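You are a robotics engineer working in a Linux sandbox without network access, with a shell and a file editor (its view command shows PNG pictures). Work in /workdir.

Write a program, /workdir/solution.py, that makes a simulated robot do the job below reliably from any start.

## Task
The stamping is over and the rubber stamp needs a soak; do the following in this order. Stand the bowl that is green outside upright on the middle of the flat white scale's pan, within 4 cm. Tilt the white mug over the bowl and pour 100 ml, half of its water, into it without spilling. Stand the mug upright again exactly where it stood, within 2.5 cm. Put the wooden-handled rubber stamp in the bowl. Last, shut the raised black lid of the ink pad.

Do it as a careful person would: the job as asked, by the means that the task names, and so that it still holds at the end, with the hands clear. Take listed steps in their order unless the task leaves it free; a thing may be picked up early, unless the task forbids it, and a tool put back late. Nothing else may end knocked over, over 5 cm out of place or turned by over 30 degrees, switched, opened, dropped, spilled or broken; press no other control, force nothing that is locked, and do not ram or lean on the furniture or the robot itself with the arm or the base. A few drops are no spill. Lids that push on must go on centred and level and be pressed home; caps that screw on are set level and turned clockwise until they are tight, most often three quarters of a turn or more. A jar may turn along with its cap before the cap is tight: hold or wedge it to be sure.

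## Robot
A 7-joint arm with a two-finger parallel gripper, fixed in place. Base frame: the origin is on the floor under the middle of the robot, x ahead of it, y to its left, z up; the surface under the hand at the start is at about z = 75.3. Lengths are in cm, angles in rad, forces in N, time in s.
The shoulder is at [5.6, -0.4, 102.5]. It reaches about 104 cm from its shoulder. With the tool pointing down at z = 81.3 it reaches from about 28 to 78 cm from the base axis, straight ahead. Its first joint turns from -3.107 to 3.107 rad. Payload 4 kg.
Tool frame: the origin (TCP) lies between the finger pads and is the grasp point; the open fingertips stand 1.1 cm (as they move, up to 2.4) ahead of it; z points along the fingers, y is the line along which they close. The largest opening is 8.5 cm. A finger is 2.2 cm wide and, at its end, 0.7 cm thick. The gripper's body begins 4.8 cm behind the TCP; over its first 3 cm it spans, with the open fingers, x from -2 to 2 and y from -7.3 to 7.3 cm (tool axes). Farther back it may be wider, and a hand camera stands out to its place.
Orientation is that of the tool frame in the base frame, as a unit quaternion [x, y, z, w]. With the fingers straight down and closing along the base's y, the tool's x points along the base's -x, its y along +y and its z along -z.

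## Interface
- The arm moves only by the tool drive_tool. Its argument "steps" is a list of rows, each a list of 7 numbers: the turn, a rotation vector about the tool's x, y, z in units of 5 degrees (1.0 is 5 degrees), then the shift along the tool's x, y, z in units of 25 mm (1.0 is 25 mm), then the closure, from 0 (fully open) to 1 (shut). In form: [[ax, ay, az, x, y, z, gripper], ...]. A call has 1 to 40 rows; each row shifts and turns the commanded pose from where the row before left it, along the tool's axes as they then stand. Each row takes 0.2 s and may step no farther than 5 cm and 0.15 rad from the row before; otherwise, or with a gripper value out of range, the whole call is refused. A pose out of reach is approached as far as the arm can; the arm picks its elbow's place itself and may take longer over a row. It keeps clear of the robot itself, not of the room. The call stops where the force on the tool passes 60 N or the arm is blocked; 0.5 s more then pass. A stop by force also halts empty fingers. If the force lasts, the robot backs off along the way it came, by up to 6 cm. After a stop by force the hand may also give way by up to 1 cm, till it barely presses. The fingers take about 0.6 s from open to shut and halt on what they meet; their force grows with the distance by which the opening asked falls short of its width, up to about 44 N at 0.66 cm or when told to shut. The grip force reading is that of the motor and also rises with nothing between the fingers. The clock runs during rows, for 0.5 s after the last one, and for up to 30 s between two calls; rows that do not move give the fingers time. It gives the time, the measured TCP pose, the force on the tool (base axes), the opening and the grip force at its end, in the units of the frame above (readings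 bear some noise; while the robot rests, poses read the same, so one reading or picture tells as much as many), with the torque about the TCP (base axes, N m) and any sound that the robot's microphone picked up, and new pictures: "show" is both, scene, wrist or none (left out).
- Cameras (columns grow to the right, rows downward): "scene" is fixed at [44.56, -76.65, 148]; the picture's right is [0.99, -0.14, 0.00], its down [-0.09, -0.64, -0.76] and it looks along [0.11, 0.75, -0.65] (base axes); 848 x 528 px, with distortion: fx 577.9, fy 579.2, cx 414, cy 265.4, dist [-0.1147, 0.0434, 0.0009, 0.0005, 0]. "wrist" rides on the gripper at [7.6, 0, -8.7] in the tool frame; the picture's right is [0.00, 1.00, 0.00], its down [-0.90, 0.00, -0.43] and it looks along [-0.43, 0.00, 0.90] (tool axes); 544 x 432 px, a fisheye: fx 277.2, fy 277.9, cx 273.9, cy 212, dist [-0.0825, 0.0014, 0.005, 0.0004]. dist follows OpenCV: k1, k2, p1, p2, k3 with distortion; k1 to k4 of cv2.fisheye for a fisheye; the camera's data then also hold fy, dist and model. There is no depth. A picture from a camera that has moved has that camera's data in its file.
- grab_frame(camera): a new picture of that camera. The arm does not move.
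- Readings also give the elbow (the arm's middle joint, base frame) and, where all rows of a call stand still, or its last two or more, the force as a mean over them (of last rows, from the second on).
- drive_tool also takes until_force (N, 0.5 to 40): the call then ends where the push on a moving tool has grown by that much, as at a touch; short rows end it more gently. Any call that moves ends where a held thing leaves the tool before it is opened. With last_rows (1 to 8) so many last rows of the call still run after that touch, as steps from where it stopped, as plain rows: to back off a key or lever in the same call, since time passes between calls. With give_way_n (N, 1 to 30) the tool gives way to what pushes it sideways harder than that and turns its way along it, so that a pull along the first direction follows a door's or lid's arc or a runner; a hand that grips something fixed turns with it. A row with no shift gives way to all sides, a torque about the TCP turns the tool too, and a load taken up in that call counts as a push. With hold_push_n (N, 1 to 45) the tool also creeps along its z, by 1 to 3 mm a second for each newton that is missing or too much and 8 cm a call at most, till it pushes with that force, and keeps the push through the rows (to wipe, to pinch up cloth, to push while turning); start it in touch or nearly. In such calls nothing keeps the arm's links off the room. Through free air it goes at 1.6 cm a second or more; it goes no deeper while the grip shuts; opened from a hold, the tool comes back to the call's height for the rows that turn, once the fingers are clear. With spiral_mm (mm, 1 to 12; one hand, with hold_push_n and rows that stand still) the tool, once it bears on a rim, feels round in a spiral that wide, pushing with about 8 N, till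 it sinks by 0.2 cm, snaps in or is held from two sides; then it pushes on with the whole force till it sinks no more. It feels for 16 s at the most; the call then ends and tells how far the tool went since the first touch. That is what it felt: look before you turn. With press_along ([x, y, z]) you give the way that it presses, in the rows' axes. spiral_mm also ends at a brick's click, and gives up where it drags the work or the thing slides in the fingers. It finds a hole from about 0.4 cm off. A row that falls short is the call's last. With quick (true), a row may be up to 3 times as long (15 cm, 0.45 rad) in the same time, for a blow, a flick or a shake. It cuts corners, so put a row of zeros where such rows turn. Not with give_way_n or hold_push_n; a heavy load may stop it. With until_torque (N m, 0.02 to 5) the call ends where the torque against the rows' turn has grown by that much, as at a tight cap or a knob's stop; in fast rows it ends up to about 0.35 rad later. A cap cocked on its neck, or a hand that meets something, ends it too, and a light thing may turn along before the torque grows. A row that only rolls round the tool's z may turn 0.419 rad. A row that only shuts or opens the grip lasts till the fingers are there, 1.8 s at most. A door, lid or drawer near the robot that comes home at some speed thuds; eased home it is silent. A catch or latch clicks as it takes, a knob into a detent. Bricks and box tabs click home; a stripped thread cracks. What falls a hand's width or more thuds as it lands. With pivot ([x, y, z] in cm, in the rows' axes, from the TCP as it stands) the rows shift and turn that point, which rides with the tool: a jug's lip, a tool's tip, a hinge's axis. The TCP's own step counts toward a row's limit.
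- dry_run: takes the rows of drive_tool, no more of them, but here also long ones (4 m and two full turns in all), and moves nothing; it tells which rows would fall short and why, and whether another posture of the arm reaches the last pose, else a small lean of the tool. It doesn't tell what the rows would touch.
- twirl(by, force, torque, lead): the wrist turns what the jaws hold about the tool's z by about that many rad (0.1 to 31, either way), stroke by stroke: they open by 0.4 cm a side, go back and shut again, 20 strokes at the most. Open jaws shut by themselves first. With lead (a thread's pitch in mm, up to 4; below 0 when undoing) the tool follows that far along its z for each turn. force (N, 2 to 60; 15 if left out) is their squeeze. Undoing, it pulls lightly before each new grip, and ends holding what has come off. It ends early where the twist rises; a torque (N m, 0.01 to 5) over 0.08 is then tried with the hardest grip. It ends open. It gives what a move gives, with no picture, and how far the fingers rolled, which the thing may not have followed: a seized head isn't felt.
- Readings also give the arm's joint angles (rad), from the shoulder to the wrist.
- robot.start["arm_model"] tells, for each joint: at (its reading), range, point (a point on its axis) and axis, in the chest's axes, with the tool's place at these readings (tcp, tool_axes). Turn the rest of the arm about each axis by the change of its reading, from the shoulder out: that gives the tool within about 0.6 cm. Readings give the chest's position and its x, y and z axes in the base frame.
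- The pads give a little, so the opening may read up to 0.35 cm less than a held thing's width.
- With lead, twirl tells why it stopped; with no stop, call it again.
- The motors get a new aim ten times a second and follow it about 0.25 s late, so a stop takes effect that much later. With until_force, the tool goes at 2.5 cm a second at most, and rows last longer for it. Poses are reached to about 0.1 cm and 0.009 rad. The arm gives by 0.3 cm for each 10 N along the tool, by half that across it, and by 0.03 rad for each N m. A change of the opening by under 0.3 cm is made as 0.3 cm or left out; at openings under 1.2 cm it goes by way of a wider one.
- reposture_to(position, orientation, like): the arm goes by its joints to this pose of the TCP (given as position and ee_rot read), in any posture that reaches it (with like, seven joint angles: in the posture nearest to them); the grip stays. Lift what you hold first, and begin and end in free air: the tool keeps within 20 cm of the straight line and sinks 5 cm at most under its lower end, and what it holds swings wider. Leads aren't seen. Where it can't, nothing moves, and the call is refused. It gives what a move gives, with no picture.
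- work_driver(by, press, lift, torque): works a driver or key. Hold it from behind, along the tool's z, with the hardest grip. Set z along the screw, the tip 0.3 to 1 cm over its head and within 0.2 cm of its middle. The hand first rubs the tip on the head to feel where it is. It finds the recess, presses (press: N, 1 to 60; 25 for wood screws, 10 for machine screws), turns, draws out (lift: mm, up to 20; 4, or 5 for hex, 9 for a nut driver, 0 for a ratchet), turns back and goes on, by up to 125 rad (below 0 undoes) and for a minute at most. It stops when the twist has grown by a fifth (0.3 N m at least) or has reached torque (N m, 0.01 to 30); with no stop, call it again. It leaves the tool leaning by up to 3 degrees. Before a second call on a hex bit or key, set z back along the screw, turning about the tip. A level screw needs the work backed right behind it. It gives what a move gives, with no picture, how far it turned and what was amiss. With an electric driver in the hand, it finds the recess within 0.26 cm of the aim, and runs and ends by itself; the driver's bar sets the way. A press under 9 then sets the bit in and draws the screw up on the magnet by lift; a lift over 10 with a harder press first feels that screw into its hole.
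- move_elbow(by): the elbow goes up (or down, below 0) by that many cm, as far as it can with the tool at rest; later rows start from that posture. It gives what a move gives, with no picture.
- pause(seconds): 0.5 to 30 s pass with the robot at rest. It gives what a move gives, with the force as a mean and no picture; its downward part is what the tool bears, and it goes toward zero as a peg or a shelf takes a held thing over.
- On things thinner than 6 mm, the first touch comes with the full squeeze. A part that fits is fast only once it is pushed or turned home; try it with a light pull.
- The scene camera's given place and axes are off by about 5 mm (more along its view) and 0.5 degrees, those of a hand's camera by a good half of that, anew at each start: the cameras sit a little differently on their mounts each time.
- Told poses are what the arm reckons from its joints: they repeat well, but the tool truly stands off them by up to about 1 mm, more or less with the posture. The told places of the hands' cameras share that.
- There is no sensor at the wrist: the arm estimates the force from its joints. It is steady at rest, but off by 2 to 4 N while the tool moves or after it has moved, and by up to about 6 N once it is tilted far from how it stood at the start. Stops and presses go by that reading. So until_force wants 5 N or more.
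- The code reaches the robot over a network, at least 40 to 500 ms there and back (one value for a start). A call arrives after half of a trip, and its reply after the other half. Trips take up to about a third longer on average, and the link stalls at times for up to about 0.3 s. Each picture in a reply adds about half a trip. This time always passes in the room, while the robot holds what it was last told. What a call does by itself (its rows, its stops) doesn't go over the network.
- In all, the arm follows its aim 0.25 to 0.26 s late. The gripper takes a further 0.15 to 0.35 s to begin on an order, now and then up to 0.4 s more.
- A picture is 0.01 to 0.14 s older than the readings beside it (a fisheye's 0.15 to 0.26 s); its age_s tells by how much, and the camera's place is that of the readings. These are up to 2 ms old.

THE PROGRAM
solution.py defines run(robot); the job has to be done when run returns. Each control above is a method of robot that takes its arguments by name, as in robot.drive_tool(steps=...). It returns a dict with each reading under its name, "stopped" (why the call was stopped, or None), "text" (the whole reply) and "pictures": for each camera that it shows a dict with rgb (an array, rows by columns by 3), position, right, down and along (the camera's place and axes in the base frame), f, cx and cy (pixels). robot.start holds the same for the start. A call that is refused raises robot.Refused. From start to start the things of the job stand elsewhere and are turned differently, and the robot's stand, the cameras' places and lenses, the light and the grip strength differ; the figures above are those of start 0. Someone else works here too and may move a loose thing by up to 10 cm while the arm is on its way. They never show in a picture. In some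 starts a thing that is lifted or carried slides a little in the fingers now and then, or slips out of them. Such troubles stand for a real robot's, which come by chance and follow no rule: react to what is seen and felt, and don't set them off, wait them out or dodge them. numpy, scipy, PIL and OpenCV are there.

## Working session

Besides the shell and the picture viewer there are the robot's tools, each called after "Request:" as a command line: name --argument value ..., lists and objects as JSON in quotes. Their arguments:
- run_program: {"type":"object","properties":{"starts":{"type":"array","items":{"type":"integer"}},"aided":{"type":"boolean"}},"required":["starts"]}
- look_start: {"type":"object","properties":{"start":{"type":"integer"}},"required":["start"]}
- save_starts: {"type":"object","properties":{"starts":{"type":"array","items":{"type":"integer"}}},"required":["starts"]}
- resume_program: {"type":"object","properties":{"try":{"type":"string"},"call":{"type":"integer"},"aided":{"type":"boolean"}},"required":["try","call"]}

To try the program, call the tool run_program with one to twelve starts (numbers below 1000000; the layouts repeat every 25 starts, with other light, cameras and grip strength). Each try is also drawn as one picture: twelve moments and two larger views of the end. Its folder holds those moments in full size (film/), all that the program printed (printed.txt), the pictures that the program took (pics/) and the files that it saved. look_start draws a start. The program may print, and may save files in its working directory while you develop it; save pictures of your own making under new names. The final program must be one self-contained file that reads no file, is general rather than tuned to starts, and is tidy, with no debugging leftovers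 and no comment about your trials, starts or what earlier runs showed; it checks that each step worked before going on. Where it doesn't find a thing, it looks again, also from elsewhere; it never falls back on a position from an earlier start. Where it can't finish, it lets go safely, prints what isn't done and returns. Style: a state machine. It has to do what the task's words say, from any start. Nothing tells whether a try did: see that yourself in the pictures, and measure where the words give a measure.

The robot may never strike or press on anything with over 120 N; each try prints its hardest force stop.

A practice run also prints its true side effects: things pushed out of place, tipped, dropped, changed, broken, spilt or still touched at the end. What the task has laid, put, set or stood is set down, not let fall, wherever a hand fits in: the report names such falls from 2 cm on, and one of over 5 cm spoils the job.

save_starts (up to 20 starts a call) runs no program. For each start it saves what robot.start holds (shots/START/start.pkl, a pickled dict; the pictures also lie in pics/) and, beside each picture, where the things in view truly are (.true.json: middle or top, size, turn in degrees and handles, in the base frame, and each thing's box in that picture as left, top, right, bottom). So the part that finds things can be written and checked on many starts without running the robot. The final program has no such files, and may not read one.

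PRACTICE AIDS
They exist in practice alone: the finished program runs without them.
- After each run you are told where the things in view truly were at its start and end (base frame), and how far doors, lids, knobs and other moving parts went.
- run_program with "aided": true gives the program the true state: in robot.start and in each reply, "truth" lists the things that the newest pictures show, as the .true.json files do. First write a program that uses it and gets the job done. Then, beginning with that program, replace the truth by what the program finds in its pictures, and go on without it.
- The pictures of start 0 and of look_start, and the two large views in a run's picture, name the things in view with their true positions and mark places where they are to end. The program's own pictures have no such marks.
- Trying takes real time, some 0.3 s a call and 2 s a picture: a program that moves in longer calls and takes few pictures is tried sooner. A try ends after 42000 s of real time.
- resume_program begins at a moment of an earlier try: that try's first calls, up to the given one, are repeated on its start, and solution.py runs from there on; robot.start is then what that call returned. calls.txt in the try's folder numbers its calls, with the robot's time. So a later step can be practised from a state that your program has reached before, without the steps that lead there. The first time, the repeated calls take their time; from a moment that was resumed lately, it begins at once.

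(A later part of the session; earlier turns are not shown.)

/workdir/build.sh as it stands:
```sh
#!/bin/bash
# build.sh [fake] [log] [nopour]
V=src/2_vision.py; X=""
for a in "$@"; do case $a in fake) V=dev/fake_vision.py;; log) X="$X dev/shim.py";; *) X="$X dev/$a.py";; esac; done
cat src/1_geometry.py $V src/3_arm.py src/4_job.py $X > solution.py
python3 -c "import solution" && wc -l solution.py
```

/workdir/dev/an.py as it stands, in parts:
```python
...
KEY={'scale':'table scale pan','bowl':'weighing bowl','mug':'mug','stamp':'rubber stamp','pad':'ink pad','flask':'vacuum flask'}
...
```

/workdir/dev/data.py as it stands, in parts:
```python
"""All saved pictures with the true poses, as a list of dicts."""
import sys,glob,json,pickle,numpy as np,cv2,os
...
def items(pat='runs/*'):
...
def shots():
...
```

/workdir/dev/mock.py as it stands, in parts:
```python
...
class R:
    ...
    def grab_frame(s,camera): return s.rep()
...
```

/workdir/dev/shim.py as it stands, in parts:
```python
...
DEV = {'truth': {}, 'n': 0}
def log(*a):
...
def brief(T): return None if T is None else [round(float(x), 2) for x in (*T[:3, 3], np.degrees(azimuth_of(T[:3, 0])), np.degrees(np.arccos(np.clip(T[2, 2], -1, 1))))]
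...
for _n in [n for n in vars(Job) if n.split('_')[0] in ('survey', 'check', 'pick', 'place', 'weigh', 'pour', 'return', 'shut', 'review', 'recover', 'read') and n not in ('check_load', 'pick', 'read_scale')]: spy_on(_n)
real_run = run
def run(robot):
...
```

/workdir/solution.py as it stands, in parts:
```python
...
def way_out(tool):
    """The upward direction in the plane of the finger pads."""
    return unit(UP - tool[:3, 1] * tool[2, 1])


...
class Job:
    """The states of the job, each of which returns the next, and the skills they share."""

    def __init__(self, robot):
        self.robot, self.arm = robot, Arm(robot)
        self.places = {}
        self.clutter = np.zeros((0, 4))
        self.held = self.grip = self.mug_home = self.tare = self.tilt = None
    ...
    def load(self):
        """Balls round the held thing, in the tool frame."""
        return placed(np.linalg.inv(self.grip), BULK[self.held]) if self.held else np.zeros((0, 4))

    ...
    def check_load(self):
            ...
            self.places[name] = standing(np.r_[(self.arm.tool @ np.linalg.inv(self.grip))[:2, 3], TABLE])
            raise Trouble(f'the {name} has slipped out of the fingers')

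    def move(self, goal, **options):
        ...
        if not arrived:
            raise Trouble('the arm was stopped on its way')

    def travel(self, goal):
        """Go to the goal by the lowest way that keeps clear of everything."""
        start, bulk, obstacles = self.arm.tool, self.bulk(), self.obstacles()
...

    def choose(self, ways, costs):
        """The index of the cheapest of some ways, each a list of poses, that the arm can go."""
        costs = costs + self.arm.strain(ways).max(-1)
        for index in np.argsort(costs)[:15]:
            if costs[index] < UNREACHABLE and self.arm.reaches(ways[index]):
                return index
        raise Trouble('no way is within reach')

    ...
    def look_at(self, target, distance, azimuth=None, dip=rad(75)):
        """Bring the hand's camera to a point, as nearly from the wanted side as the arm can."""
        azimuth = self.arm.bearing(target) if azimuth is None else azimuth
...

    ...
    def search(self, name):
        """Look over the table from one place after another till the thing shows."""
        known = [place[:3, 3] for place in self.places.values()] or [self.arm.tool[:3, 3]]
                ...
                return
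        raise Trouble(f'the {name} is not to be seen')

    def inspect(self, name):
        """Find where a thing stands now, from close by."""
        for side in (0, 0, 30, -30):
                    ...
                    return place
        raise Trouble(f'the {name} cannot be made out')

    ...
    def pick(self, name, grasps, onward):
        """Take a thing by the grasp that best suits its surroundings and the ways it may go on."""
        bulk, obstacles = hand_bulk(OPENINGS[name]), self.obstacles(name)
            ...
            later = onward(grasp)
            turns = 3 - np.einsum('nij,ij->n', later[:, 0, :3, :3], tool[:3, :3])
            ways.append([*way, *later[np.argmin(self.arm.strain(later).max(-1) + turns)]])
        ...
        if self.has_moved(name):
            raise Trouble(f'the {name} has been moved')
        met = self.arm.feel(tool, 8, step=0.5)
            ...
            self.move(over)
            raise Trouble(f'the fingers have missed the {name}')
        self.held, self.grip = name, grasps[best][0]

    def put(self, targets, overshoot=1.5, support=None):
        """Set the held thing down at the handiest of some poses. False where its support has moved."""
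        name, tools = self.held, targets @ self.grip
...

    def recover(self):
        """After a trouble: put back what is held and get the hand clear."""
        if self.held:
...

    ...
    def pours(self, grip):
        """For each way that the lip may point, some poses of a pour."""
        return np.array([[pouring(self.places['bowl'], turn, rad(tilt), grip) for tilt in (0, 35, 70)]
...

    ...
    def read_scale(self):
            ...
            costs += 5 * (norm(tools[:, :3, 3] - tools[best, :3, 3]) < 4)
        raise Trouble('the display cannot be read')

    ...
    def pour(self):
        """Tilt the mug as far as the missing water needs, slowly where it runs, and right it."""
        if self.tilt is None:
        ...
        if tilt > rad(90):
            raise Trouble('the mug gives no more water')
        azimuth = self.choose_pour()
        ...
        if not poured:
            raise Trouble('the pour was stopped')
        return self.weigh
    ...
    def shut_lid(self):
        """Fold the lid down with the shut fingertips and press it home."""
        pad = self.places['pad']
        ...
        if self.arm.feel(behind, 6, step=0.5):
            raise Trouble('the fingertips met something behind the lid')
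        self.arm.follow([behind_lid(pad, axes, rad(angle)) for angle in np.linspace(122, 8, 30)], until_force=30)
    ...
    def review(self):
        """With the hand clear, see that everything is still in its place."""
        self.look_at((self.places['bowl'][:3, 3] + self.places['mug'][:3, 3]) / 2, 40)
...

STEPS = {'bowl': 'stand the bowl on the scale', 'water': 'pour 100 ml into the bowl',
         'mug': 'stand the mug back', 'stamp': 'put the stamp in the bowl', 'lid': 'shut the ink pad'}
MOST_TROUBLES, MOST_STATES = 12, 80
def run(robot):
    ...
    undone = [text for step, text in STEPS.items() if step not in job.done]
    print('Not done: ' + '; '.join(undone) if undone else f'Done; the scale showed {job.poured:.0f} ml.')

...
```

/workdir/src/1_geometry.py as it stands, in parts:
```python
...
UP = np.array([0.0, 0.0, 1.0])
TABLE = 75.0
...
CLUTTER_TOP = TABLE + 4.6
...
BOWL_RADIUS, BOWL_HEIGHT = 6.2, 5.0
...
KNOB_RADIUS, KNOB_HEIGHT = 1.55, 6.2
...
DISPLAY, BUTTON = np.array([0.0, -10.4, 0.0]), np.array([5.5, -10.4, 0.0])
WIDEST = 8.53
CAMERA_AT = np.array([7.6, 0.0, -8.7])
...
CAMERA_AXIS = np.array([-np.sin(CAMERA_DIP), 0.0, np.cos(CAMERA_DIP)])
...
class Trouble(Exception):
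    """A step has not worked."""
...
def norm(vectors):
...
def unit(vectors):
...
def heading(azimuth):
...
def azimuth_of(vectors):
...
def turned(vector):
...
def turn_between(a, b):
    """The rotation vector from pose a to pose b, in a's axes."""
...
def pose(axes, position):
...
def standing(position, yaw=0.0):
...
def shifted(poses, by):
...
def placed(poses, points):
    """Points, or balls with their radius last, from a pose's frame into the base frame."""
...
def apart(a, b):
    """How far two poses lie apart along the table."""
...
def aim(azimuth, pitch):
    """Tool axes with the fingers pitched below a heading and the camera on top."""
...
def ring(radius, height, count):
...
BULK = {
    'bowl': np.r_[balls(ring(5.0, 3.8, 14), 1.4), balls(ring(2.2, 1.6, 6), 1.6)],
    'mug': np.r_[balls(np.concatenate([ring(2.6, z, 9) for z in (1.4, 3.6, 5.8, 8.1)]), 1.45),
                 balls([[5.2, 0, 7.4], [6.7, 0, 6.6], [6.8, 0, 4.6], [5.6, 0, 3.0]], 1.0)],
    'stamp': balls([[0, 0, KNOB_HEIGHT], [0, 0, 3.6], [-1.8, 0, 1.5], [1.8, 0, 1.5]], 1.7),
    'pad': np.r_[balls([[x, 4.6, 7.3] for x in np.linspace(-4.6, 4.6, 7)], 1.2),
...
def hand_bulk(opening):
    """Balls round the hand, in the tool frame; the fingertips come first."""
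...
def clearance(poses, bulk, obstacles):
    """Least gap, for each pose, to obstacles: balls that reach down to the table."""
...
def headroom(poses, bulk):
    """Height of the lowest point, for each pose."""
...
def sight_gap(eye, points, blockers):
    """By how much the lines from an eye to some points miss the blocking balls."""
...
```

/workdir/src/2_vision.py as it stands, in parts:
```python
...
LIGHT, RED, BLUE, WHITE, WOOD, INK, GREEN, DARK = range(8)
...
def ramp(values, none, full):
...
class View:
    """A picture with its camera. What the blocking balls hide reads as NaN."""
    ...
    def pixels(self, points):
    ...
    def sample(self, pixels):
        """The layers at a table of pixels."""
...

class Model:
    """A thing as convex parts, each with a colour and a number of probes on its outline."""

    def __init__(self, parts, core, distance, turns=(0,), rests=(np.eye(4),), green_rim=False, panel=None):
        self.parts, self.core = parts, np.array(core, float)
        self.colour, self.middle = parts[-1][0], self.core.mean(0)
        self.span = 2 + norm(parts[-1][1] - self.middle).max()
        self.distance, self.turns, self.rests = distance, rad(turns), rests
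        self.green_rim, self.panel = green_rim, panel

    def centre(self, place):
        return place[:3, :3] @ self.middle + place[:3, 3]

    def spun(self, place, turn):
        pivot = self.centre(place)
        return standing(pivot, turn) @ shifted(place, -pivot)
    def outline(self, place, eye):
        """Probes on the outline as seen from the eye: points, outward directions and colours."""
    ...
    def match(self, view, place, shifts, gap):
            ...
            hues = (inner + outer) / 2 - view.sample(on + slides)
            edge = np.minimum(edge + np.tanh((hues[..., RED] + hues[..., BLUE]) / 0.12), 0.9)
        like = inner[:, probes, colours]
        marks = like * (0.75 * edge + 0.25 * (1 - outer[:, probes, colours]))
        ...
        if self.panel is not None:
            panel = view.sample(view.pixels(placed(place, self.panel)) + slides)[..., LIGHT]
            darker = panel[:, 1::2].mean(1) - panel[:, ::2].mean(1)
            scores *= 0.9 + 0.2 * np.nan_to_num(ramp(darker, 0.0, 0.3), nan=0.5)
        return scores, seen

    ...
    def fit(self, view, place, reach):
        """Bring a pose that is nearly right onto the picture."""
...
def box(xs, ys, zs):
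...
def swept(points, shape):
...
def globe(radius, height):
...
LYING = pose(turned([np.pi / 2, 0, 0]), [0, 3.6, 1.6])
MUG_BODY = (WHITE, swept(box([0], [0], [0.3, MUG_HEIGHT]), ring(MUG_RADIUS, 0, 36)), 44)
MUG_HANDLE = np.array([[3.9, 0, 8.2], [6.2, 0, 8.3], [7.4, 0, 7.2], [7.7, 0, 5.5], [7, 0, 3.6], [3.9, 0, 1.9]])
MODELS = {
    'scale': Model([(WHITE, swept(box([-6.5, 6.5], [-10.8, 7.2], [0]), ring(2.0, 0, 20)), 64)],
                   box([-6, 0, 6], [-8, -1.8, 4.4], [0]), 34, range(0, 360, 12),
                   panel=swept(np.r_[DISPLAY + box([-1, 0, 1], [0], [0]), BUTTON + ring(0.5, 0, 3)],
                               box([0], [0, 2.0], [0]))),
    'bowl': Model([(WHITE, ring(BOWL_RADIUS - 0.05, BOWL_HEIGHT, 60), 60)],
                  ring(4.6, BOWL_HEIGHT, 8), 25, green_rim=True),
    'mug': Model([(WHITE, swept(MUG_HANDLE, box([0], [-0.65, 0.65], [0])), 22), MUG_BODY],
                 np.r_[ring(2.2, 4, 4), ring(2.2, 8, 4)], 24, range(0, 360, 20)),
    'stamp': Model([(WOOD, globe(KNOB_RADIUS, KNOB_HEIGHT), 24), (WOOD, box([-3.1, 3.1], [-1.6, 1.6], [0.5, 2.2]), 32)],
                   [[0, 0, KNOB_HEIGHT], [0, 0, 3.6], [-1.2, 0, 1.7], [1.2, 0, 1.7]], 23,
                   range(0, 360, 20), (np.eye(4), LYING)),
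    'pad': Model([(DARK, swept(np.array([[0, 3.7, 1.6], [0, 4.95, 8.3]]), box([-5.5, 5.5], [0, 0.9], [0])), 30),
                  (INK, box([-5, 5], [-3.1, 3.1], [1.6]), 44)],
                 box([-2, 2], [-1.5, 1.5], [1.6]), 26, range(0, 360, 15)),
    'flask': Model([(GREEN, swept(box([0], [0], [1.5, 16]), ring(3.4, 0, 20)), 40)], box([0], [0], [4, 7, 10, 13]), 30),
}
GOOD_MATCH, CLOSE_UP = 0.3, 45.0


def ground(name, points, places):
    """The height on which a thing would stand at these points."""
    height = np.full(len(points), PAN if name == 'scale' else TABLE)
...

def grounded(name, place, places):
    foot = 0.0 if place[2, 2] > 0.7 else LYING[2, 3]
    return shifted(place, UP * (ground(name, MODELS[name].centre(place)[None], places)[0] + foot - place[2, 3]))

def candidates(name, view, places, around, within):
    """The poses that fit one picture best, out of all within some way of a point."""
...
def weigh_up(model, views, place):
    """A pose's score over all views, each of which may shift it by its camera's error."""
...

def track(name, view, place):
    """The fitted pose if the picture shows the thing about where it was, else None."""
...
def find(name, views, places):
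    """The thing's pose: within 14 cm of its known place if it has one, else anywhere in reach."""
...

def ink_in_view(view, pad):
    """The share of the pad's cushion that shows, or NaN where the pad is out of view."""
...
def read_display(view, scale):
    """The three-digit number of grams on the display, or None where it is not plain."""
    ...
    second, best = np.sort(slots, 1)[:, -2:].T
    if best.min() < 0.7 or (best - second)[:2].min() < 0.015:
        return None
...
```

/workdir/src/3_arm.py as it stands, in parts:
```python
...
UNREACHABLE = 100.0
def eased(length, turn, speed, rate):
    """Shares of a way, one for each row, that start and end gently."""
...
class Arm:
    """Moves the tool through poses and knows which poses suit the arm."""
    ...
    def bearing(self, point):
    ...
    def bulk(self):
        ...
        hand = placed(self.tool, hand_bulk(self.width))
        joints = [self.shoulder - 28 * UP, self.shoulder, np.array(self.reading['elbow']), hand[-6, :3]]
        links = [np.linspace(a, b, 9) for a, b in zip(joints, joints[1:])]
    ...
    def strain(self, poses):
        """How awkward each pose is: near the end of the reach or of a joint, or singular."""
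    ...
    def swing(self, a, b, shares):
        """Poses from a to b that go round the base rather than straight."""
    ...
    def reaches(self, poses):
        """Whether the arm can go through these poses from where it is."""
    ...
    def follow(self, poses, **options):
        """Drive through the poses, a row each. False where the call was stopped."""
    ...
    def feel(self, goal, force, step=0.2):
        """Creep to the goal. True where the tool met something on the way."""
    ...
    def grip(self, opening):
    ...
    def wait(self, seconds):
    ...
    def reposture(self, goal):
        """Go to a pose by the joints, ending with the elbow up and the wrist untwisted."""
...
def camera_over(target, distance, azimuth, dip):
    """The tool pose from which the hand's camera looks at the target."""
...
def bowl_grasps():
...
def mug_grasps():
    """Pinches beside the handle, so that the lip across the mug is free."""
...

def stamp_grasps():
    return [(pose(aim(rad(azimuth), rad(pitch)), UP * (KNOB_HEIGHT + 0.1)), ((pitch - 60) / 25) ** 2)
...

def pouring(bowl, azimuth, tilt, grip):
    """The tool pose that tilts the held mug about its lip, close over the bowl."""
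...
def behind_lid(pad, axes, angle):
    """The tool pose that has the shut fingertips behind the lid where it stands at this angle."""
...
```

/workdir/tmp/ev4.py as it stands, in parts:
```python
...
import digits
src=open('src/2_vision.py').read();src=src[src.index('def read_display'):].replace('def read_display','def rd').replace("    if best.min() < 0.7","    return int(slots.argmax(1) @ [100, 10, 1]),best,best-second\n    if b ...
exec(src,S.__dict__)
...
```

```bash
cd /workdir && python3 - <<'E'
import sys;sys.path.insert(0,'/workdir/dev')
from data import *
for s in sorted(shots(),key=lambda s:int(s['run'][4:])):
    if int(s['run'][4:])>24:continue
    P=s['poses'];o=[]
    if P['flask'] is not None:o.append('flask r%d '%np.hypot(*P['flask'][:2,3])+' '.join('%s%d'%(n[:2],np.linalg.norm(P[n][:2,3]-P['flask'][:2,3])) for n in P if n!='flask' and P[n] is not None))
    for n in('bowl','mug','stamp','pad'):
        if P[n] is None:continue
        d=sorted((np.linalg.norm(np.array(t['centre'][:2])-P[n][:2,3]),k) for k,t in s['T'].items() if 'centre' in t and k not in (KEY[n],'ink pad lid','table scale pan') and 'goal' not in k)
        o.append('%s:%s %d'%(n[:2],d[0][1][-7:],d[0][0]))
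    print(s['run'][4:],' | '.join(o))
E
```

```text
0 flask r65 sc59 bo76 mu58 st38 pa29 | bo:mug 17 | mu:lid 12 | st:ink pad 15 | pa:r stamp 15
1 bo:mug 16 | mu:ng bowl 14 | st:ink pad 22 | pa:ch card 19
2 bo: slider 15 | mu:ng bowl 14 | st:lid 18 | pa:r stamp 19
3 bo:mug 16 | mu:ng bowl 14 | st:ink pad 14 | pa:r stamp 14
4 bo:mug 16 | mu:ng bowl 14 | st:lid 28 | pa:ch card 19
5 flask r59 sc59 bo76 mu66 st50 pa29 | bo:mug 16 | mu:ng bowl 14 | st:ink pad 35 | pa:ask cup 29
6 bo:mug 22 | mu:ch card 12 | st:lid 10 | pa:r stamp 14
7 bo:mug 18 | mu:ch card 12 | st:ch card 29 | pa:r stamp 10
8 bo:mug 16 | mu:ng bowl 14 | st:ch card 28 | pa:r stamp 18
9 bo:mug 16 | mu:ng bowl 14 | st:mug 41 | pa:r stamp 17
10 flask r63 sc59 bo76 mu66 st43 pa29 | bo:mug 16 | mu:ng bowl 14 | st:ink pad 32 | pa:ch card 19
11 bo:rd lock 10 | mu:ng bowl 14 | st:ink pad 24 | pa:ch card 19
12 flask r59 sc59 bo76 mu58 st53 pa29 | bo:mug 23 | mu:lid 15 | st: button 8 | pa:lid 23
13 bo:mug 16 | mu:ng bowl 14 | st: button 20 | pa:e scale 32
14 flask r59 sc59 bo76 mu66 st54 pa29 | bo:mug 16 | mu:ng bowl 14 | st:lid 32 | pa:lid 22
15 bo:mug 16 | mu:ng bowl 14 | st:ink pad 28 | pa:ch card 19
16 bo:mug 16 | mu:ng bowl 14 | st:lid 34 | pa:ch card 19
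17 bo:mug 16 | mu:ng bowl 14 | st:lid 40 | pa:ch card 19
18 bo:mug 16 | mu:ng bowl 14 | st:ch card 10 | pa:r stamp 9
19 bo:mug 18 | mu:ch card 13 | st:lid 20 | pa:r stamp 17
20 bo:mug 21 | mu:ch card 12 | st:ink pad 25 | pa:ch card 19
21 bo:mug 16 | mu:ng bowl 14 | st: button 12 | pa:ch card 19
22 flask r65 sc59 bo76 mu61 st36 pa29 | bo:mug 18 | mu:lid 13 | st:ink pad 30 | pa:ch card 19
23 flask r65 sc59 bo76 mu66 st41 pa29 | bo:mug 16 | mu:ng bowl 14 | st:ink pad 27 | pa:ch card 19
24 bo:mug 16 | mu:ng bowl 14 | st:lid 14 | pa:r stamp 11
```

```bash
cd /workdir && python3 - <<'E'
p='src/2_vision.py';s=open(p).read()
def rep(a,b):
    global s
    assert s.count(a)==1,(s.count(a),a)
    s=s.replace(a,b)
def between(a,b,new):
    global s
    i=s.index(a);j=s.index(b,i);s=s[:i]+new+s[j:]
between('class Model:','    def centre(','''class Model:
    """A thing as convex parts, each with a colour and a number of probes on its outline.

    core: points well inside it; distance: from where to look at it; least: the lowest score that counts;
    turns and rests: the ways it may stand; panel: points that are darker than those mirrored in its middle.
    """

    def __init__(self, parts, core, distance, least, turns=(0,), rests=(np.eye(4),), green_rim=False, panel=None):
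        self.parts, self.core = parts, np.array(core, float)
        self.colour, self.middle = parts[-1][0], self.core.mean(0)
        self.span = 2 + norm(parts[-1][1] - self.middle).max()
        self.distance, self.least, self.turns, self.rests = distance, least, rad(turns), rests
        self.green_rim, self.panel = green_rim, panel

''')
rep("panel: points that are darker than those mirrored in its middle.","panel: dark points and light points beside them.")
rep("""            edge = np.minimum(edge + np.tanh((hues[..., RED] + hues[..., BLUE]) / 0.12), 0.9)
""","""            green = np.maximum(np.tanh((hues[..., RED] + hues[..., BLUE]) / 0.12), 2 * outer[..., GREEN] - 1)
            edge = np.minimum(edge + green, 0.9)
""")
between("            panel = view.sample(","        return scores, seen","""            dark, light = (view.sample(view.pixels(placed(place, points)) + slides)[..., LIGHT].mean(1)
                           for points in self.panel)
            scores *= 0.8 + 0.2 * np.nan_to_num(ramp(light - dark, 0.0, 0.3), nan=0.5)
""")
between("MODELS = {","def ground(","""MODELS = {
    'scale': Model([(WHITE, swept(box([-6.5, 6.5], [-10.8, 7.2], [0]), ring(2.0, 0, 20)), 64)],
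                   box([-6, 0, 6], [-8, -1.8, 4.4], [0]), 34, 0.42, range(0, 360, 12),
                   panel=(np.r_[DISPLAY + box([-1, 0, 1], [0], [0]), BUTTON + ring(0.5, 0, 3)],
                          DISPLAY + box([-6.3, -5.3, -4.3, 3.9], [0], [0]))),
    'bowl': Model([(WHITE, ring(BOWL_RADIUS - 0.05, BOWL_HEIGHT, 60), 60)],
                  ring(4.6, BOWL_HEIGHT, 8), 25, 0.42, green_rim=True),
    'mug': Model([(WHITE, swept(MUG_HANDLE, box([0], [-0.65, 0.65], [0])), 22), MUG_BODY],
                 np.r_[ring(2.2, 4, 4), ring(2.2, 8, 4)], 24, 0.42, range(0, 360, 20)),
    'stamp': Model([(WOOD, globe(KNOB_RADIUS, KNOB_HEIGHT), 24), (WOOD, box([-3.1, 3.1], [-1.6, 1.6], [0.5, 2.2]), 32)],
                   [[0, 0, KNOB_HEIGHT], [0, 0, 3.6], [-1.2, 0, 1.7], [1.2, 0, 1.7]], 23, 0.3,
                   range(0, 360, 20), (np.eye(4), LYING)),
    'pad': Model([(DARK, swept(np.array([[0, 3.7, 1.6], [0, 4.95, 8.3]]), box([-5.5, 5.5], [0, 0.9], [0])), 30),
                  (INK, box([-5, 5], [-3.1, 3.1], [1.6]), 44)],
                 box([-2, 2], [-1.5, 1.5], [1.6]), 26, 0.22, range(0, 360, 15)),
    'flask': Model([(GREEN, swept(box([0], [0], [1.5, 16]), ring(3.4, 0, 20)), 40)],
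                   box([0], [0], [4, 7, 10, 13]), 30, 0.42),
}
CLOSE_UP, FARTHEST_MOVE, REACH = 45.0, 14.0, 110.0


""")
between("def track(","def ink_in_view(",'''def find(name, views, places, trust=0.0):
    """The thing's pose: near its known one, which gets a head start of trust, or else anywhere in reach."""
    model, known = MODELS[name], places.get(name)
    around, within = (np.zeros(3), REACH) if known is None else (known[:3, 3], FARTHEST_MOVE)
    found = [(weigh_up(model, views, place), place)
             for view in views for place in candidates(name, view, places, around, within)]
    if known is not None:
        place = model.fit(views[0], known, 1.8)
        found.append((weigh_up(model, views, place) + trust, place))
    score, place = max(found, key=lambda hit: hit[0], default=(0.0, None))
    return place if score > model.least else None


''')
rep("best.min() < 0.7 or (best - second)[:2].min() < 0.015","best.min() < 0.78 or (best - second).min() < 0.03")
open(p,'w').write(s)

p='src/3_arm.py';s=open(p).read()
between("def stamp_grasps():","def pouring(",'''def stamp_grasps(lying):
    """Pinches of the knob; where the stamp lies on its side, from straight above and across it."""
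    if lying:
        knob = placed(LYING, UP[None] * KNOB_HEIGHT)[0]
        return [(np.linalg.inv(LYING) @ pose(aim(rad(azimuth), rad(89)), knob + 1.1 * UP), 0.0)
                for azimuth in (70, 90, 110, 250, 270, 290)]
    return [(pose(aim(rad(azimuth), rad(pitch)), UP * (KNOB_HEIGHT + 0.1)), ((pitch - 60) / 25) ** 2)
            for azimuth in range(0, 360, 10) for pitch in (50, 60, 70, 80, 89)]


''')
rep("hand[-6, :3]]","hand[-6, :3]]")
open(p,'w').write(s)
E
cat > src/4_job.py <<'E'

# ---------------------------------------------------------------- the job

AMOUNT, SHORTFALL = 100.0, 6.0
FIRST_TILT, ML_PER_RAD = rad(58), 6.0 / rad(1)
OPENINGS = {'bowl': 4.3, 'mug': 2.9, 'stamp': 6.2}
HELD_WIDTHS = {'bowl': (0.5, 2.2), 'mug': (0.5, 1.6), 'stamp': (2.2, 3.6)}
TURNS = rad(np.arange(0, 360, 15))
TRUST = 0.08


def way_out(tool):
    """The upward direction in the plane of the finger pads."""
    return unit(UP - tool[:3, 1] * tool[2, 1])


def crowding(gaps):
    return (np.maximum(2.5 - gaps, 0) / 0.8) ** 2 + UNREACHABLE * (gaps < -0.3)


def turning(tools, start):
    """The cost of turning the tool from one pose to each of some others."""
    return 3 - np.einsum('nij,ij->n', tools[:, :3, :3], start[:3, :3])


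class Job:
    """The states of the job, each of which returns the next, and the skills they share."""

    def __init__(self, robot):
        self.robot, self.arm = robot, Arm(robot)
        self.places = {}
        self.held = self.grip = self.grip_width = None
        self.mug_home = self.tare = self.tilt = None
        self.poured, self.lid = 0.0, 'raised'
        self.done, self.troubles = set(), 0

    # -- moving

    def load(self):
        """Balls round the held thing, in the tool frame."""
        return placed(np.linalg.inv(self.grip), BULK[self.held]) if self.held else np.zeros((0, 4))

    def bulk(self):
        return np.r_[hand_bulk(max(self.arm.opening, self.arm.width)), self.load()]

    def obstacles(self, *but):
        return np.concatenate([np.zeros((0, 4))] + [placed(place, BULK[name]) for name, place in self.places.items()
                                                    if name in BULK and name not in (self.held, *but)])

    def check_load(self):
        if self.held and self.arm.width < 0.1:
            name, self.held = self.held, None
            thing = self.arm.tool @ np.linalg.inv(self.grip)
            self.places[name] = grounded(name, standing(thing[:3, 3], azimuth_of(thing[:3, 0])), self.places)
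            raise Trouble(f'the {name} has slipped out of the fingers')

    def move(self, goal, **options):
        if self.held:
            options = {'speed': 10.0, 'rate': 0.4, **options}
        arrived = self.arm.move(goal, **options)
        self.check_load()
        if not arrived:
            raise Trouble('the arm was stopped on its way')

    def travel(self, goal):
        """Go to the goal by the lowest way that keeps clear of everything."""
        start, bulk, obstacles = self.arm.tool, self.bulk(), self.obstacles()
        for level in min(start[2, 3], goal[2, 3]) + np.arange(30):
            a, b = (shifted(end, UP * max(level - end[2, 3], 0)) for end in (start, goal))
            way = self.arm.swing(a, b, np.linspace(0, 1, 24))
            if clearance(way, bulk, obstacles).min() > 2.0 and headroom(way, bulk).min() > CLUTTER_TOP + 1.5:
                break
        for corner in (a, b, goal):
            if norm(corner[:3, 3] - self.arm.tool[:3, 3]) > 0.3 or norm(turn_between(corner, self.arm.tool)) > 0.02:
                self.move(corner, round_base=True)

    def choose(self, ways, costs):
        """The index of the cheapest of some ways, each a list of poses, that the arm can go.

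        After troubles chance has a say, so that a step is not tried again in the very same way.
        """
        costs = costs + self.arm.strain(ways).max(-1)
        chance = np.random.default_rng(self.troubles).random(len(costs)) * min(self.troubles, 4) / 2
        for index in np.argsort(costs + chance)[:15]:
            if costs[index] < UNREACHABLE and self.arm.reaches(ways[index]):
                return index
        raise Trouble('no way is within reach')

    # -- looking

    def see(self, *cameras):
        blockers = np.r_[self.arm.bulk(), placed(self.arm.tool, self.load())]
        return [View(self.robot.grab_frame(camera=camera)['pictures'][camera], blockers) for camera in cameras]

    def look_at(self, target, distance, side=0.0, dip=rad(75)):
        """Bring the hand's camera to a point, as nearly from the wanted side as the arm can."""
        azimuth = self.arm.bearing(target) + side
        changes = rad([(a, d) for a in range(-45, 46, 15) for d in range(-20, 41, 10)])
        tools = np.array([camera_over(target, distance, azimuth + a, dip + d) for a, d in changes])
        self.arm.opening = WIDEST
        costs = (changes ** 2).sum(1) * 10 + crowding(clearance(tools, self.bulk(), self.obstacles()) - 1.5)
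        self.travel(tools[self.choose(tools[:, None], costs)])

    def update(self, views, *but):
        """Take up what has not been seen yet, and follow what has plainly been moved."""
        for name, model in MODELS.items():
            known = self.places.get(name)
            if name in (self.held, *but) or known is not None and weigh_up(model, views, known) > model.least:
                continue
            place = find(name, views, self.places, TRUST)
            if place is not None and (known is None or apart(place, known) > 4):
                self.places[name] = place

    def search(self, name):
        """Look over the table from one place after another till the thing shows."""
        middle = self.arm.bearing(self.middle())
        for side, radius in ((0, 65), (0, 40), (-35, 70), (-35, 42), (35, 70), (35, 42), (70, 55), (-70, 55)):
            spot = self.arm.shoulder + heading(middle + rad(side)) * radius
            self.look_at(np.r_[spot[:2], TABLE], 42, dip=rad(80))
            self.update(self.see('wrist', 'scene'))
            if name in self.places:
                return
        raise Trouble(f'the {name} is not to be seen')

    def middle(self):
        """The middle of the job's things, as far as they are known."""
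        known = [place[:3, 3] for name, place in self.places.items() if name != 'flask']
        return np.mean(known or [self.arm.tool[:3, 3]], 0)

    def inspect(self, name):
        """Find where a thing stands now, from close by."""
        for side in rad([0, 0, 35, -35]):
            if name not in self.places:
                self.search(name)
            before = self.places[name]
            self.look_at(MODELS[name].centre(before), MODELS[name].distance, side)
            views = self.see('wrist', 'scene')
            place = find(name, views[:1], self.places)
            if place is None:
                del self.places[name]
                self.update(views)
                continue
            self.places[name] = place
            self.update(views, name)
            if apart(place, before) < 5:
                return place
        raise Trouble(f'the {name} cannot be made out')

    def confirm(self, name, view, slack):
        """See that a thing is still where it was, unless it is mostly hidden, and give its pose in this view."""
        before = self.places[name]
        place = find(name, [view], self.places, TRUST)
        if place is None and MODELS[name].score(view, before)[1] < 0.6:
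            return before
        if place is None or apart(place, before) > slack or norm(turn_between(place, before)) > 0.35 + (name == 'stamp'):
            self.places[name] = before if place is None else place
            raise Trouble(f'the {name} has been moved')
        return place

    # -- handling

    def pick(self, name, grasps, onward):
        """Take a thing by the grasp that best suits its surroundings and the ways it may go on."""
        bulk, obstacles = hand_bulk(OPENINGS[name]), self.obstacles(name)
        ways, costs = [], []
        for grasp, cost in grasps:
            tool = self.places[name] @ grasp
            way = np.array([shifted(tool, way_out(tool) * 5), tool, shifted(tool, UP * 7)])
            later = onward(grasp)
            ways.append([*way, *later[np.argmin(self.arm.strain(later).max(-1) + turning(later[:, 0], tool))]])
            costs.append(cost + crowding(clearance(way[:2], bulk, obstacles).min()))
        best = self.choose(np.array(ways), np.array(costs))
        over, tool = ways[best][:2]
        self.arm.opening = OPENINGS[name]
        self.travel(shifted(over, UP * 2))
        self.move(over)
        before = self.places[name]
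        correction = (self.confirm(name, self.see('wrist')[0], 1.3) - before)[:3, 3]
        self.places[name], over, tool = shifted([before, over, tool], correction)
        try:
            self.close_on(name, over, tool)
        except Trouble:
            self.arm.grip(OPENINGS[name])
            self.move(over)
            raise
        self.held, self.grip, self.grip_width = name, grasps[best][0], self.arm.width

    def close_on(self, name, over, tool):
        self.move(over)
        if self.arm.feel(tool, 8, step=0.5):
            raise Trouble(f'the fingers met something on their way to the {name}')
        views = self.see('wrist', 'scene')
        self.confirm(name, views[0], 0.9)
        self.update(views, name)
        self.arm.grip(0.0)
        least, most = HELD_WIDTHS[name]
        if not least < self.arm.width < most:
            raise Trouble(f'the fingers have missed the {name}')

    def put(self, targets, support=None):
        """Set the held thing down at the handiest of some poses."""
        name, tools = self.held, targets @ self.grip
        gaps = clearance(tools, hand_bulk(OPENINGS[name]), self.obstacles(support))
        best = self.choose(np.stack([shifted(tools, UP * 6), tools], 1), crowding(gaps) + turning(tools, self.arm.tool))
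        tool = tools[best]
        self.travel(shifted(tool, UP * 6))
        if support:
            self.confirm(support, self.see('wrist')[0], 1.5)
        self.move(shifted(tool, UP * 3.5))
        for _ in range(2):
            met = self.arm.feel(shifted(tool, -UP * 1.5), 6)
            if not met or self.arm.tool[2, 3] < tool[2, 3] + 0.6:
                break
        self.let_go(targets[best])

    def let_go(self, place):
        name, self.held = self.held, None
        self.places[name] = place
        self.arm.grip(OPENINGS[name] - 0.5)
        self.move(shifted(self.arm.tool, way_out(self.arm.tool) * 6), speed=6.0)

    def recover(self):
        """After a trouble: put back what is held and get the hand clear."""
        self.check_load()
        if self.held:
            home = self.places[self.held]
            thing = self.arm.tool @ np.linalg.inv(self.grip)
            level = standing(np.zeros(3), azimuth_of(thing[:3, 0]) - azimuth_of(home[:3, 0])) @ home @ self.grip
            self.move(pose(level[:3, :3], self.arm.tool[:3, 3] + UP * 2))
            self.put(home[None])
        self.move(shifted(self.arm.tool, UP * max(TABLE + 18 - self.arm.tool[2, 3], 0)))

    def set_aside(self):
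        """The last resort: lower what is still held till something bears it, and let go."""
        if self.held:
            thing = self.arm.tool @ np.linalg.inv(self.grip)
            self.arm.feel(shifted(self.arm.tool, UP * (TABLE - 1 - thing[2, 3])), 6)
            self.let_go(thing)

    # -- states

    def survey(self):
        self.update([View(picture, self.arm.bulk()) for picture in self.robot.start['pictures'].values()])
        self.move(shifted(self.arm.tool, UP * max(TABLE + 38 - self.arm.tool[2, 3], 0)))
        azimuth = self.arm.bearing(self.middle())
        spot = self.arm.shoulder + heading(azimuth) * 60
        self.arm.reposture(camera_over(np.r_[spot[:2], TABLE], 50, azimuth, rad(82)))
        glimpsed, self.places = self.places, {}
        self.update(self.see('wrist', 'scene'))
        self.places = {**glimpsed, **self.places}
        for name in ('scale', 'bowl', 'mug', 'stamp', 'pad'):
            if name not in self.places:
                self.search(name)
        return self.check_bowl

    def check_bowl(self):
        self.done.discard('bowl')
        self.inspect('scale')
        if apart(self.inspect('bowl'), self.places['scale']) > 2.2:
            return self.pick_bowl
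        self.done.add('bowl')
        return self.check_mug

    def on_pan(self):
        return np.array([standing(self.places['scale'][:3, 3], turn) for turn in TURNS])

    def pick_bowl(self):
        targets = self.on_pan()
        self.pick('bowl', bowl_grasps(), lambda grasp: shifted(targets @ grasp, UP * 6)[:, None])
        return self.place_bowl

    def place_bowl(self):
        self.put(self.on_pan(), 'scale')
        return self.check_bowl

    def check_mug(self):
        self.done.discard('mug')
        if apart(self.places['bowl'], self.places['scale']) > 3.0:
            return self.check_bowl
        mug = self.inspect('mug')
        if 'water' not in self.done or apart(mug, self.mug_home) > 1.5:
            return self.pick_mug
        self.done.add('mug')
        return self.check_stamp

    def pours(self, grip):
        """For each way that the lip may point, some poses of a pour."""
        return np.array([[pouring(self.places['bowl'], turn, rad(tilt), grip) for tilt in (0, 35, 70)]
                         for turn in TURNS])

    def pick_mug(self):
        if 'water' in self.done:
            self.pick('mug', mug_grasps(), lambda grasp: (self.mug_home @ grasp)[None, None])
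            return self.return_mug
        self.pick('mug', mug_grasps(), self.pours)
        if self.mug_home is None:
            self.mug_home = self.places['mug']
        return self.weigh

    def choose_pour(self):
        ways = self.pours(self.grip)
        gaps = clearance(ways, hand_bulk(0.8), self.obstacles()).min(-1)
        return TURNS[self.choose(ways, crowding(gaps) + turning(ways[:, 0], self.arm.tool))]

    def reading_poses(self):
        """Poses near the pour, with their costs, from which the camera sees past the mug to the display."""
        over_bowl = shifted(pouring(self.places['bowl'], self.choose_pour(), 0.0, self.grip), UP * 1.5)
        steps = [(x, y, turn) for x in range(-16, 17, 2) for y in range(-16, 17, 2) for turn in (-25, 0, 25)]
        tools = np.array([pose(turned(UP * rad(turn)) @ over_bowl[:3, :3], over_bowl[:3, 3] + [x, y, 0])
                          for x, y, turn in steps])
        bulk, bowl = self.bulk(), placed(self.places['bowl'], BULK['bowl'])
        costs = norm(np.array(steps) / [8, 8, 40]) ** 2 + crowding(clearance(tools, bulk, self.obstacles()))
        corners = placed(self.places['scale'], DISPLAY + box([-2.5, 0, 2.5], [-1, 1], [0]))
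        rim = placed(self.places['bowl'], ring(BOWL_RADIUS, BOWL_HEIGHT, 16))
        for index, tool in enumerate(tools):
            eye, hand = placed(tool, CAMERA_AT[None])[0], placed(tool, bulk)
            off_axis = np.arccos(unit(corners - eye) @ tool[:3, :3] @ CAMERA_AXIS).max()
            costs[index] += ((off_axis / 0.55) ** 4 + 8 * max(1.2 - sight_gap(eye, corners, np.r_[hand, bowl]).min(), 0)
                             + 10 * max((sight_gap(eye, rim, hand) < 0).mean() - 0.3, 0))
        return tools, costs

    def read_scale(self):
        """The grams on the display, once they have settled."""
        tools, costs = self.reading_poses()
        for _ in range(4):
            best = self.choose(tools[:, None], costs)
            self.travel(tools[best])
            readings = []
            while len(readings) < 5 and None not in readings:
                self.arm.wait(1.5)
                view = self.see('wrist')[0]
                readings.append(read_display(view, self.confirm('scale', view, 2.0)))
                if len(readings) > 1 and None not in readings and abs(readings[-1] - readings[-2]) <= 2:
                    if MODELS['bowl'].score(view, self.places['bowl'])[1] > 0.6:
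                        self.confirm('bowl', view, 1.5)
                    return readings[-1]
            costs += 5 * (norm(tools[:, :3, 3] - tools[best, :3, 3]) < 4)
        raise Trouble('the display cannot be read')

    def weigh(self):
        grams = self.read_scale()
        if self.tilt is None:
            self.tare = grams
        self.poured = grams - self.tare
        if self.poured < AMOUNT - SHORTFALL:
            return self.pour
        self.done.add('water')
        return self.return_mug

    def pour(self):
        """Tilt the mug as far as the missing water needs, slowly where it runs, and right it."""
        if self.tilt is None:
            brink, tilt = rad(38), FIRST_TILT
        else:
            brink, tilt = self.tilt - rad(6), self.tilt + min((AMOUNT - self.poured) / ML_PER_RAD, rad(9))
        if tilt > rad(90):
            raise Trouble('the mug gives no more water')
        azimuth = self.choose_pour()
        upright = pouring(self.places['bowl'], azimuth, 0.0, self.grip)
        self.travel(shifted(upright, UP * 1.5))
        if self.arm.width < self.grip_width - 0.3:
            raise Trouble('the mug has slid in the fingers')
        self.move(upright)
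        self.tilt = tilt
        angles = np.r_[brink * eased(0, brink, 1, rad(20)), np.arange(brink, tilt, rad(0.6)), [tilt] * 5,
                       tilt * (1 - eased(0, tilt, 1, rad(30))), [0.0] * 5]
        poured = self.arm.follow([pouring(self.places['bowl'], azimuth, angle, self.grip) for angle in angles])
        self.check_load()
        if not poured:
            raise Trouble('the pour was stopped')
        return self.weigh

    def return_mug(self):
        self.put(self.mug_home[None])
        return self.check_mug

    def check_stamp(self):
        self.done.discard('stamp')
        stamp = self.inspect('stamp')
        if norm(MODELS['stamp'].centre(stamp)[:2] - self.places['bowl'][:2, 3]) > 4.5:
            return self.pick_stamp
        self.done.add('stamp')
        return self.check_lid

    def in_bowl(self):
        """Poses for the stamp in the bowl, upright or on its side as it was found."""
        rest = shifted(LYING, UP * 2.0) if is_lying(self.places['stamp']) else standing(UP * 1.2)
        return np.array([standing(self.places['bowl'][:3, 3], turn) @ rest for turn in TURNS])

    def pick_stamp(self):
        targets, grasps = self.in_bowl(), stamp_grasps(is_lying(self.places['stamp']))
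        self.pick('stamp', grasps, lambda grasp: shifted(targets @ grasp, UP * 6)[:, None])
        return self.place_stamp

    def place_stamp(self):
        self.put(self.in_bowl(), 'bowl')
        return self.check_stamp

    def looks_shut(self):
        pad = self.places['pad']
        self.look_at(pad[:3, 3], 26, dip=rad(80))
        views = self.see('wrist')
        return ink_in_view(views[0], pad) < 0.05 and find('pad', views, self.places) is None

    def check_lid(self):
        if self.lid == 'raised' or not self.looks_shut():
            self.lid = 'raised'
            self.inspect('pad')
        if self.lid != 'pressed':
            return self.shut_lid
        self.done.add('lid')
        return self.review

    def shut_lid(self):
        """Fold the lid down with the shut fingertips and press it home."""
        pad = self.places['pad']
        choices = [(turn, pitch) for turn in TURNS for pitch in rad([60, 70, 80, 89])]
        ways = np.array([[behind_lid(pad, aim(turn, pitch), rad(angle)) for angle in (122, 60, 0)]
                         for turn, pitch in choices])
        gaps = np.minimum(clearance(ways, hand_bulk(0.0), self.obstacles('pad')).min(-1),
                          clearance(ways[:, 0], hand_bulk(0.0), placed(pad, BULK['pad'])) + 1.5)
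        axes = aim(*choices[self.choose(ways, crowding(gaps) + (ways[:, 0, 2, 2] + 1) * 10)])
        behind, shut = (behind_lid(pad, axes, rad(angle)) for angle in (122, 0))
        self.arm.opening = 0.0
        self.travel(shifted(behind, UP * 5))
        if self.arm.feel(behind, 6, step=0.5):
            self.move(shifted(behind, UP * 5))
            raise Trouble('the fingertips met something behind the lid')
        if self.lid == 'raised':
            self.confirm('pad', self.see('wrist')[0], 2.0)
        self.lid = 'folded'
        self.arm.follow([behind_lid(pad, axes, rad(angle)) for angle in np.linspace(122, 8, 30)], until_force=30)
        if self.arm.feel(shifted(shut, -UP * 1.5), 10) and abs(self.arm.tool[2, 3] - shut[2, 3] - 0.5) < 0.8:
            self.lid = 'pressed'
        self.move(shifted(self.arm.tool, UP * 10))
        if self.lid != 'pressed':
            raise Trouble('the lid was not felt to come home')
        return self.check_lid

    def review(self):
        """With the hand clear, see that everything is still in its place."""
        self.look_at((self.places['bowl'][:3, 3] + self.places['mug'][:3, 3]) / 2, 40)
        self.update(self.see('wrist', 'scene'))
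        if apart(self.places['bowl'], self.places['scale']) > 3.0 or apart(self.places['mug'], self.mug_home) > 2.0:
            return self.check_mug
        return None


STEPS = {'bowl': 'stand the bowl on the scale', 'water': 'pour 100 ml into the bowl',
         'mug': 'stand the mug back', 'stamp': 'put the stamp in the bowl', 'lid': 'shut the ink pad'}
MOST_TROUBLES, MOST_STATES = 12, 100


def run(robot):
    job = Job(robot)

    def attempt(step):
        try:
            return step()
        except (Trouble, robot.Refused) as trouble:
            print(f'{step.__name__}: {trouble}')
            job.troubles += 1
            return job.recover

    state = checkpoint = job.survey
    for _ in range(MOST_STATES):
        if state is None or job.troubles >= MOST_TROUBLES:
            break
        if state.__name__.startswith('check_'):
            checkpoint = state
        state = (attempt(state) or checkpoint) if state == job.recover else attempt(state)
    if state is not None:
        attempt(job.recover)
        attempt(job.set_aside)
    undone = [text for step, text in STEPS.items() if step not in job.done]
    print('Not done: ' + '; '.join(undone) if undone else f'Done; the scale showed {job.poured:.0f} ml.')
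E
python3 - <<'E'
p='/workdir/src/2_vision.py';s=open(p).read()
s=s.replace('''def grounded(name, place, places):
    foot = 0.0 if place[2, 2] > 0.7 else LYING[2, 3]
''','''def is_lying(place):
    return place[2, 2] < 0.7


def grounded(name, place, places):
    foot = LYING[2, 3] if is_lying(place) else 0.0
''')
open(p,'w').write(s)
E
export OMP_NUM_THREADS=1; python3 tmp/ev2.py scale,bowl; python3 tmp/ev3.py | grep -E "bowl|weigh|place"
```

```text
scale 200.7 78/67 e0.5 y0 | 200.35 72/60 e0.5 y0 | 201.7 79/67 e0.4 y0 | 201.33 73/58 e0.4 y0 | 203.7 81/69 e0.4 y0 | 203.33 74/59 e0.4 y0 | 205.7 81/00 e0.4 y0 | 205.33 78/00 e0.4 y0 | 206.7 77/63 e0.2 y0 | 206.33 68/54 e0.1 y0 | 207.7 78/68 e0.5 y0 | 207.35 69/59 e0.5 y0 | 208.11 80/70 e0.1 y0 | 208.37 73/63 e0.2 y0 | 212.15 80/00 e0.4 y0 | 212.41 78/00 e0.4 y0 | !213.15 79/00 e0.6 y0 | 213.41 77/00 e0.6 y0 | 218.11 79/67 e0.3 y0 | 218.37 74/60 e0.3 y0 | 220.7 80/70 e0.4 y0 | 220.33 74/62 e0.4 y0 | 222.7 81/68 e0.2 y0 | 222.33 73/58 e0.2 y0
bowl 200.11 83/00 e0.5 y0 | !200.39 70/00 e0.6 y0 | 201.11 80/00 e0.4 y0 | 201.37 66/00 e0.4 y0 | 203.11 82/00 e0.4 y0 | 203.37 69/27 e0.5 y0 | 205.11 83/00 e0.5 y0 | 205.37 65/27 e0.4 y0 | 206.11 57/00 e0.3 y0 | 206.37 51/00 e0.3 y0 | !207.11 86/00 e0.7 y0 | !207.39 68/29 e0.6 y0 | 208.15 85/00 e0.1 y0 | 208.41 69/00 e0.1 y0 | 212.19 82/00 e0.4 y0 | 212.45 65/00 e0.3 y0 | !213.19 83/00 e0.7 y0 | 213.45 65/00 e0.6 y0 | 218.15 81/00 e0.1 y0 | 218.41 68/00 e0.3 y0 | 220.11 85/00 e0.3 y0 | 220.37 67/00 e0.3 y0 | 222.11 78/00 e0.1 y0 | 222.37 65/31 e0.1 y0
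mug 
stamp 
pad 
flask 
pick_bowl 200 77/75 d0.2 e0.6 | 200 73/78 d0.1 e0.6 | 201 79/73 d0.0 e0.4 | 201 68/78 d0.1 e0.4 | 203 81/71 d0.2 e0.3 | 203 71/76 d0.0 e0.3 | 205 80/75 d0.2 e0.6 | 205 72/78 d0.1 e0.5 | 206 64/73 d0.4 e0.5 | 206 55/76 d0.0 e0.5 | 207 73/73 d0.2 e0.5 | 207 53/76 d0.2 e0.4 | 208 79/73 d0.1 e0.1 | 208 69/76 d0.1 e0.1 | 212 80/73 d0.1 e0.4 | 212 76/76 d0.1 e0.3 | 213 76/75 d0.2 e0.6 | 213 69/78 d0.1 e0.6 | 218 78/73 d0.2 e0.3 | 218 76/78 d0.2 e0.2 | 220 79/73 d0.0 e0.3 | 220 75/76 d0.0 e0.3 | 222 74/73 d0.2 e0.3 | 222 62/76 d0.1 e0.4
place_bowl 200 49/40 d0.1 e0.4 | 201 58/51 d0.1 e0.6 | 203 64/50 d0.2 e0.2 | 205 50/35 d0.2 e0.3 | 206 55/50 d0.2 e0.3 | 207 49/37 d0.1 e0.4 | 208 48/35 d0.1 e0.2 | 212 48/35 d0.1 e0.3 | 213 52/35 d0.2 e0.5 | 218 48/42 d0.1 e0.2 | 220 61/50 d0.1 e0.3 | 222 50/42 d0.2 e0.2
place_stamp 200 59/56 d0.2 e0.6 | 201 57/63 d0.2 e0.4 | 203 54/53 d0.1 e0.4 | 205 62/75 d0.0 e0.5 | 206 46/63 d0.2 e0.4 | 207 55/53 d0.2 e0.4 | 208 55/51 d0.0 e0.1 | 212 57/70 d0.1 e0.2 | 213 52/75 d0.3 e0.3 | 218 57/61 d0.1 e0.2 | 220 57/60 d0.0 e0.4 | 222 46/56 d0.1 e0.3
weigh 200 44/37 d0.1 e0.5 | 200 46/35 d0.1 e0.4 | 201 51/46 d0.2 e0.6 | 201 53/43 d0.1 e0.5 | 203 58/54 d0.0 e0.3 | 203 57/54 d0.1 e0.4 | 205 45/35 d0.1 e0.5 | 205 44/35 d0.1 e0.5 | 206 64/54 d0.3 e0.4 | 206 64/54 d0.3 e0.4 | 207 45/39 d0.2 e0.5 | 207 44/39 d0.2 e0.6 | 208 50/43 d0.2 e0.1 | 208 50/43 d0.2 e0.2 | 212 53/46 d0.4 e0.5 | 212 54/46 d0.3 e0.5 | 213 52/45 d0.3 e0.6 | 213 53/45 d0.2 e0.6 | 218 50/45 d0.1 e0.3 | 218 49/46 d0.1 e0.3 | 220 60/60 d0.1 e0.3 | 220 60/60 d0.1 e0.3 | 222 52/50 d0.2 e0.2 | 222 48/57 d0.2 e0.3
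```

```bash
cd /workdir && python3 - <<'E'
p='src/4_job.py';s=open(p).read()
s=s.replace(" or norm(turn_between(place, before)) > 0.35 + (name == 'stamp'):",":")
open(p,'w').write(s)
p='dev/shim.py';s=open(p).read()
s=s.replace("real_run = run","""_find, _weigh_up, _read_display = find, weigh_up, read_display
def weigh_up(*a):
    x = _weigh_up(*a); DEV.setdefault('sc', []).append(x); return x
def find(name, views, places, trust=0.0):
    DEV['sc'] = []; r = _find(name, views, places, trust); k = places.get(name)
    log('    find@%d' % DEV['n'], name, len(views), 'best %.2f' % max(DEV['sc'], default=0), 'old %.2f d %.1f' % (DEV['sc'][-1], apart(r, k) if r is not None else -1) if k is not None else 'global', brief(r)); return r
def read_display(view, scale):
    g = _read_display(view, scale); log('    display@%d' % DEV['n'], g); return g
real_run = run""")
open(p,'w').write(s)
E
cat > dev/nopour.py <<'E'
FIRST_TILT = rad(39)
_read = read_display
def read_display(view, scale):
    g = _read(view, scale)
    return None if g is None else g + (100 if DEV['job'].tilt is not None and g < 260 else 0)
E
rm dev/fake_vision.py dev/mock.py; ./build.sh log nopour; python3 -m pyflakes solution.py 2>&1 | head
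```

```text
1197 solution.py
python3.13: No module named pyflakes
```

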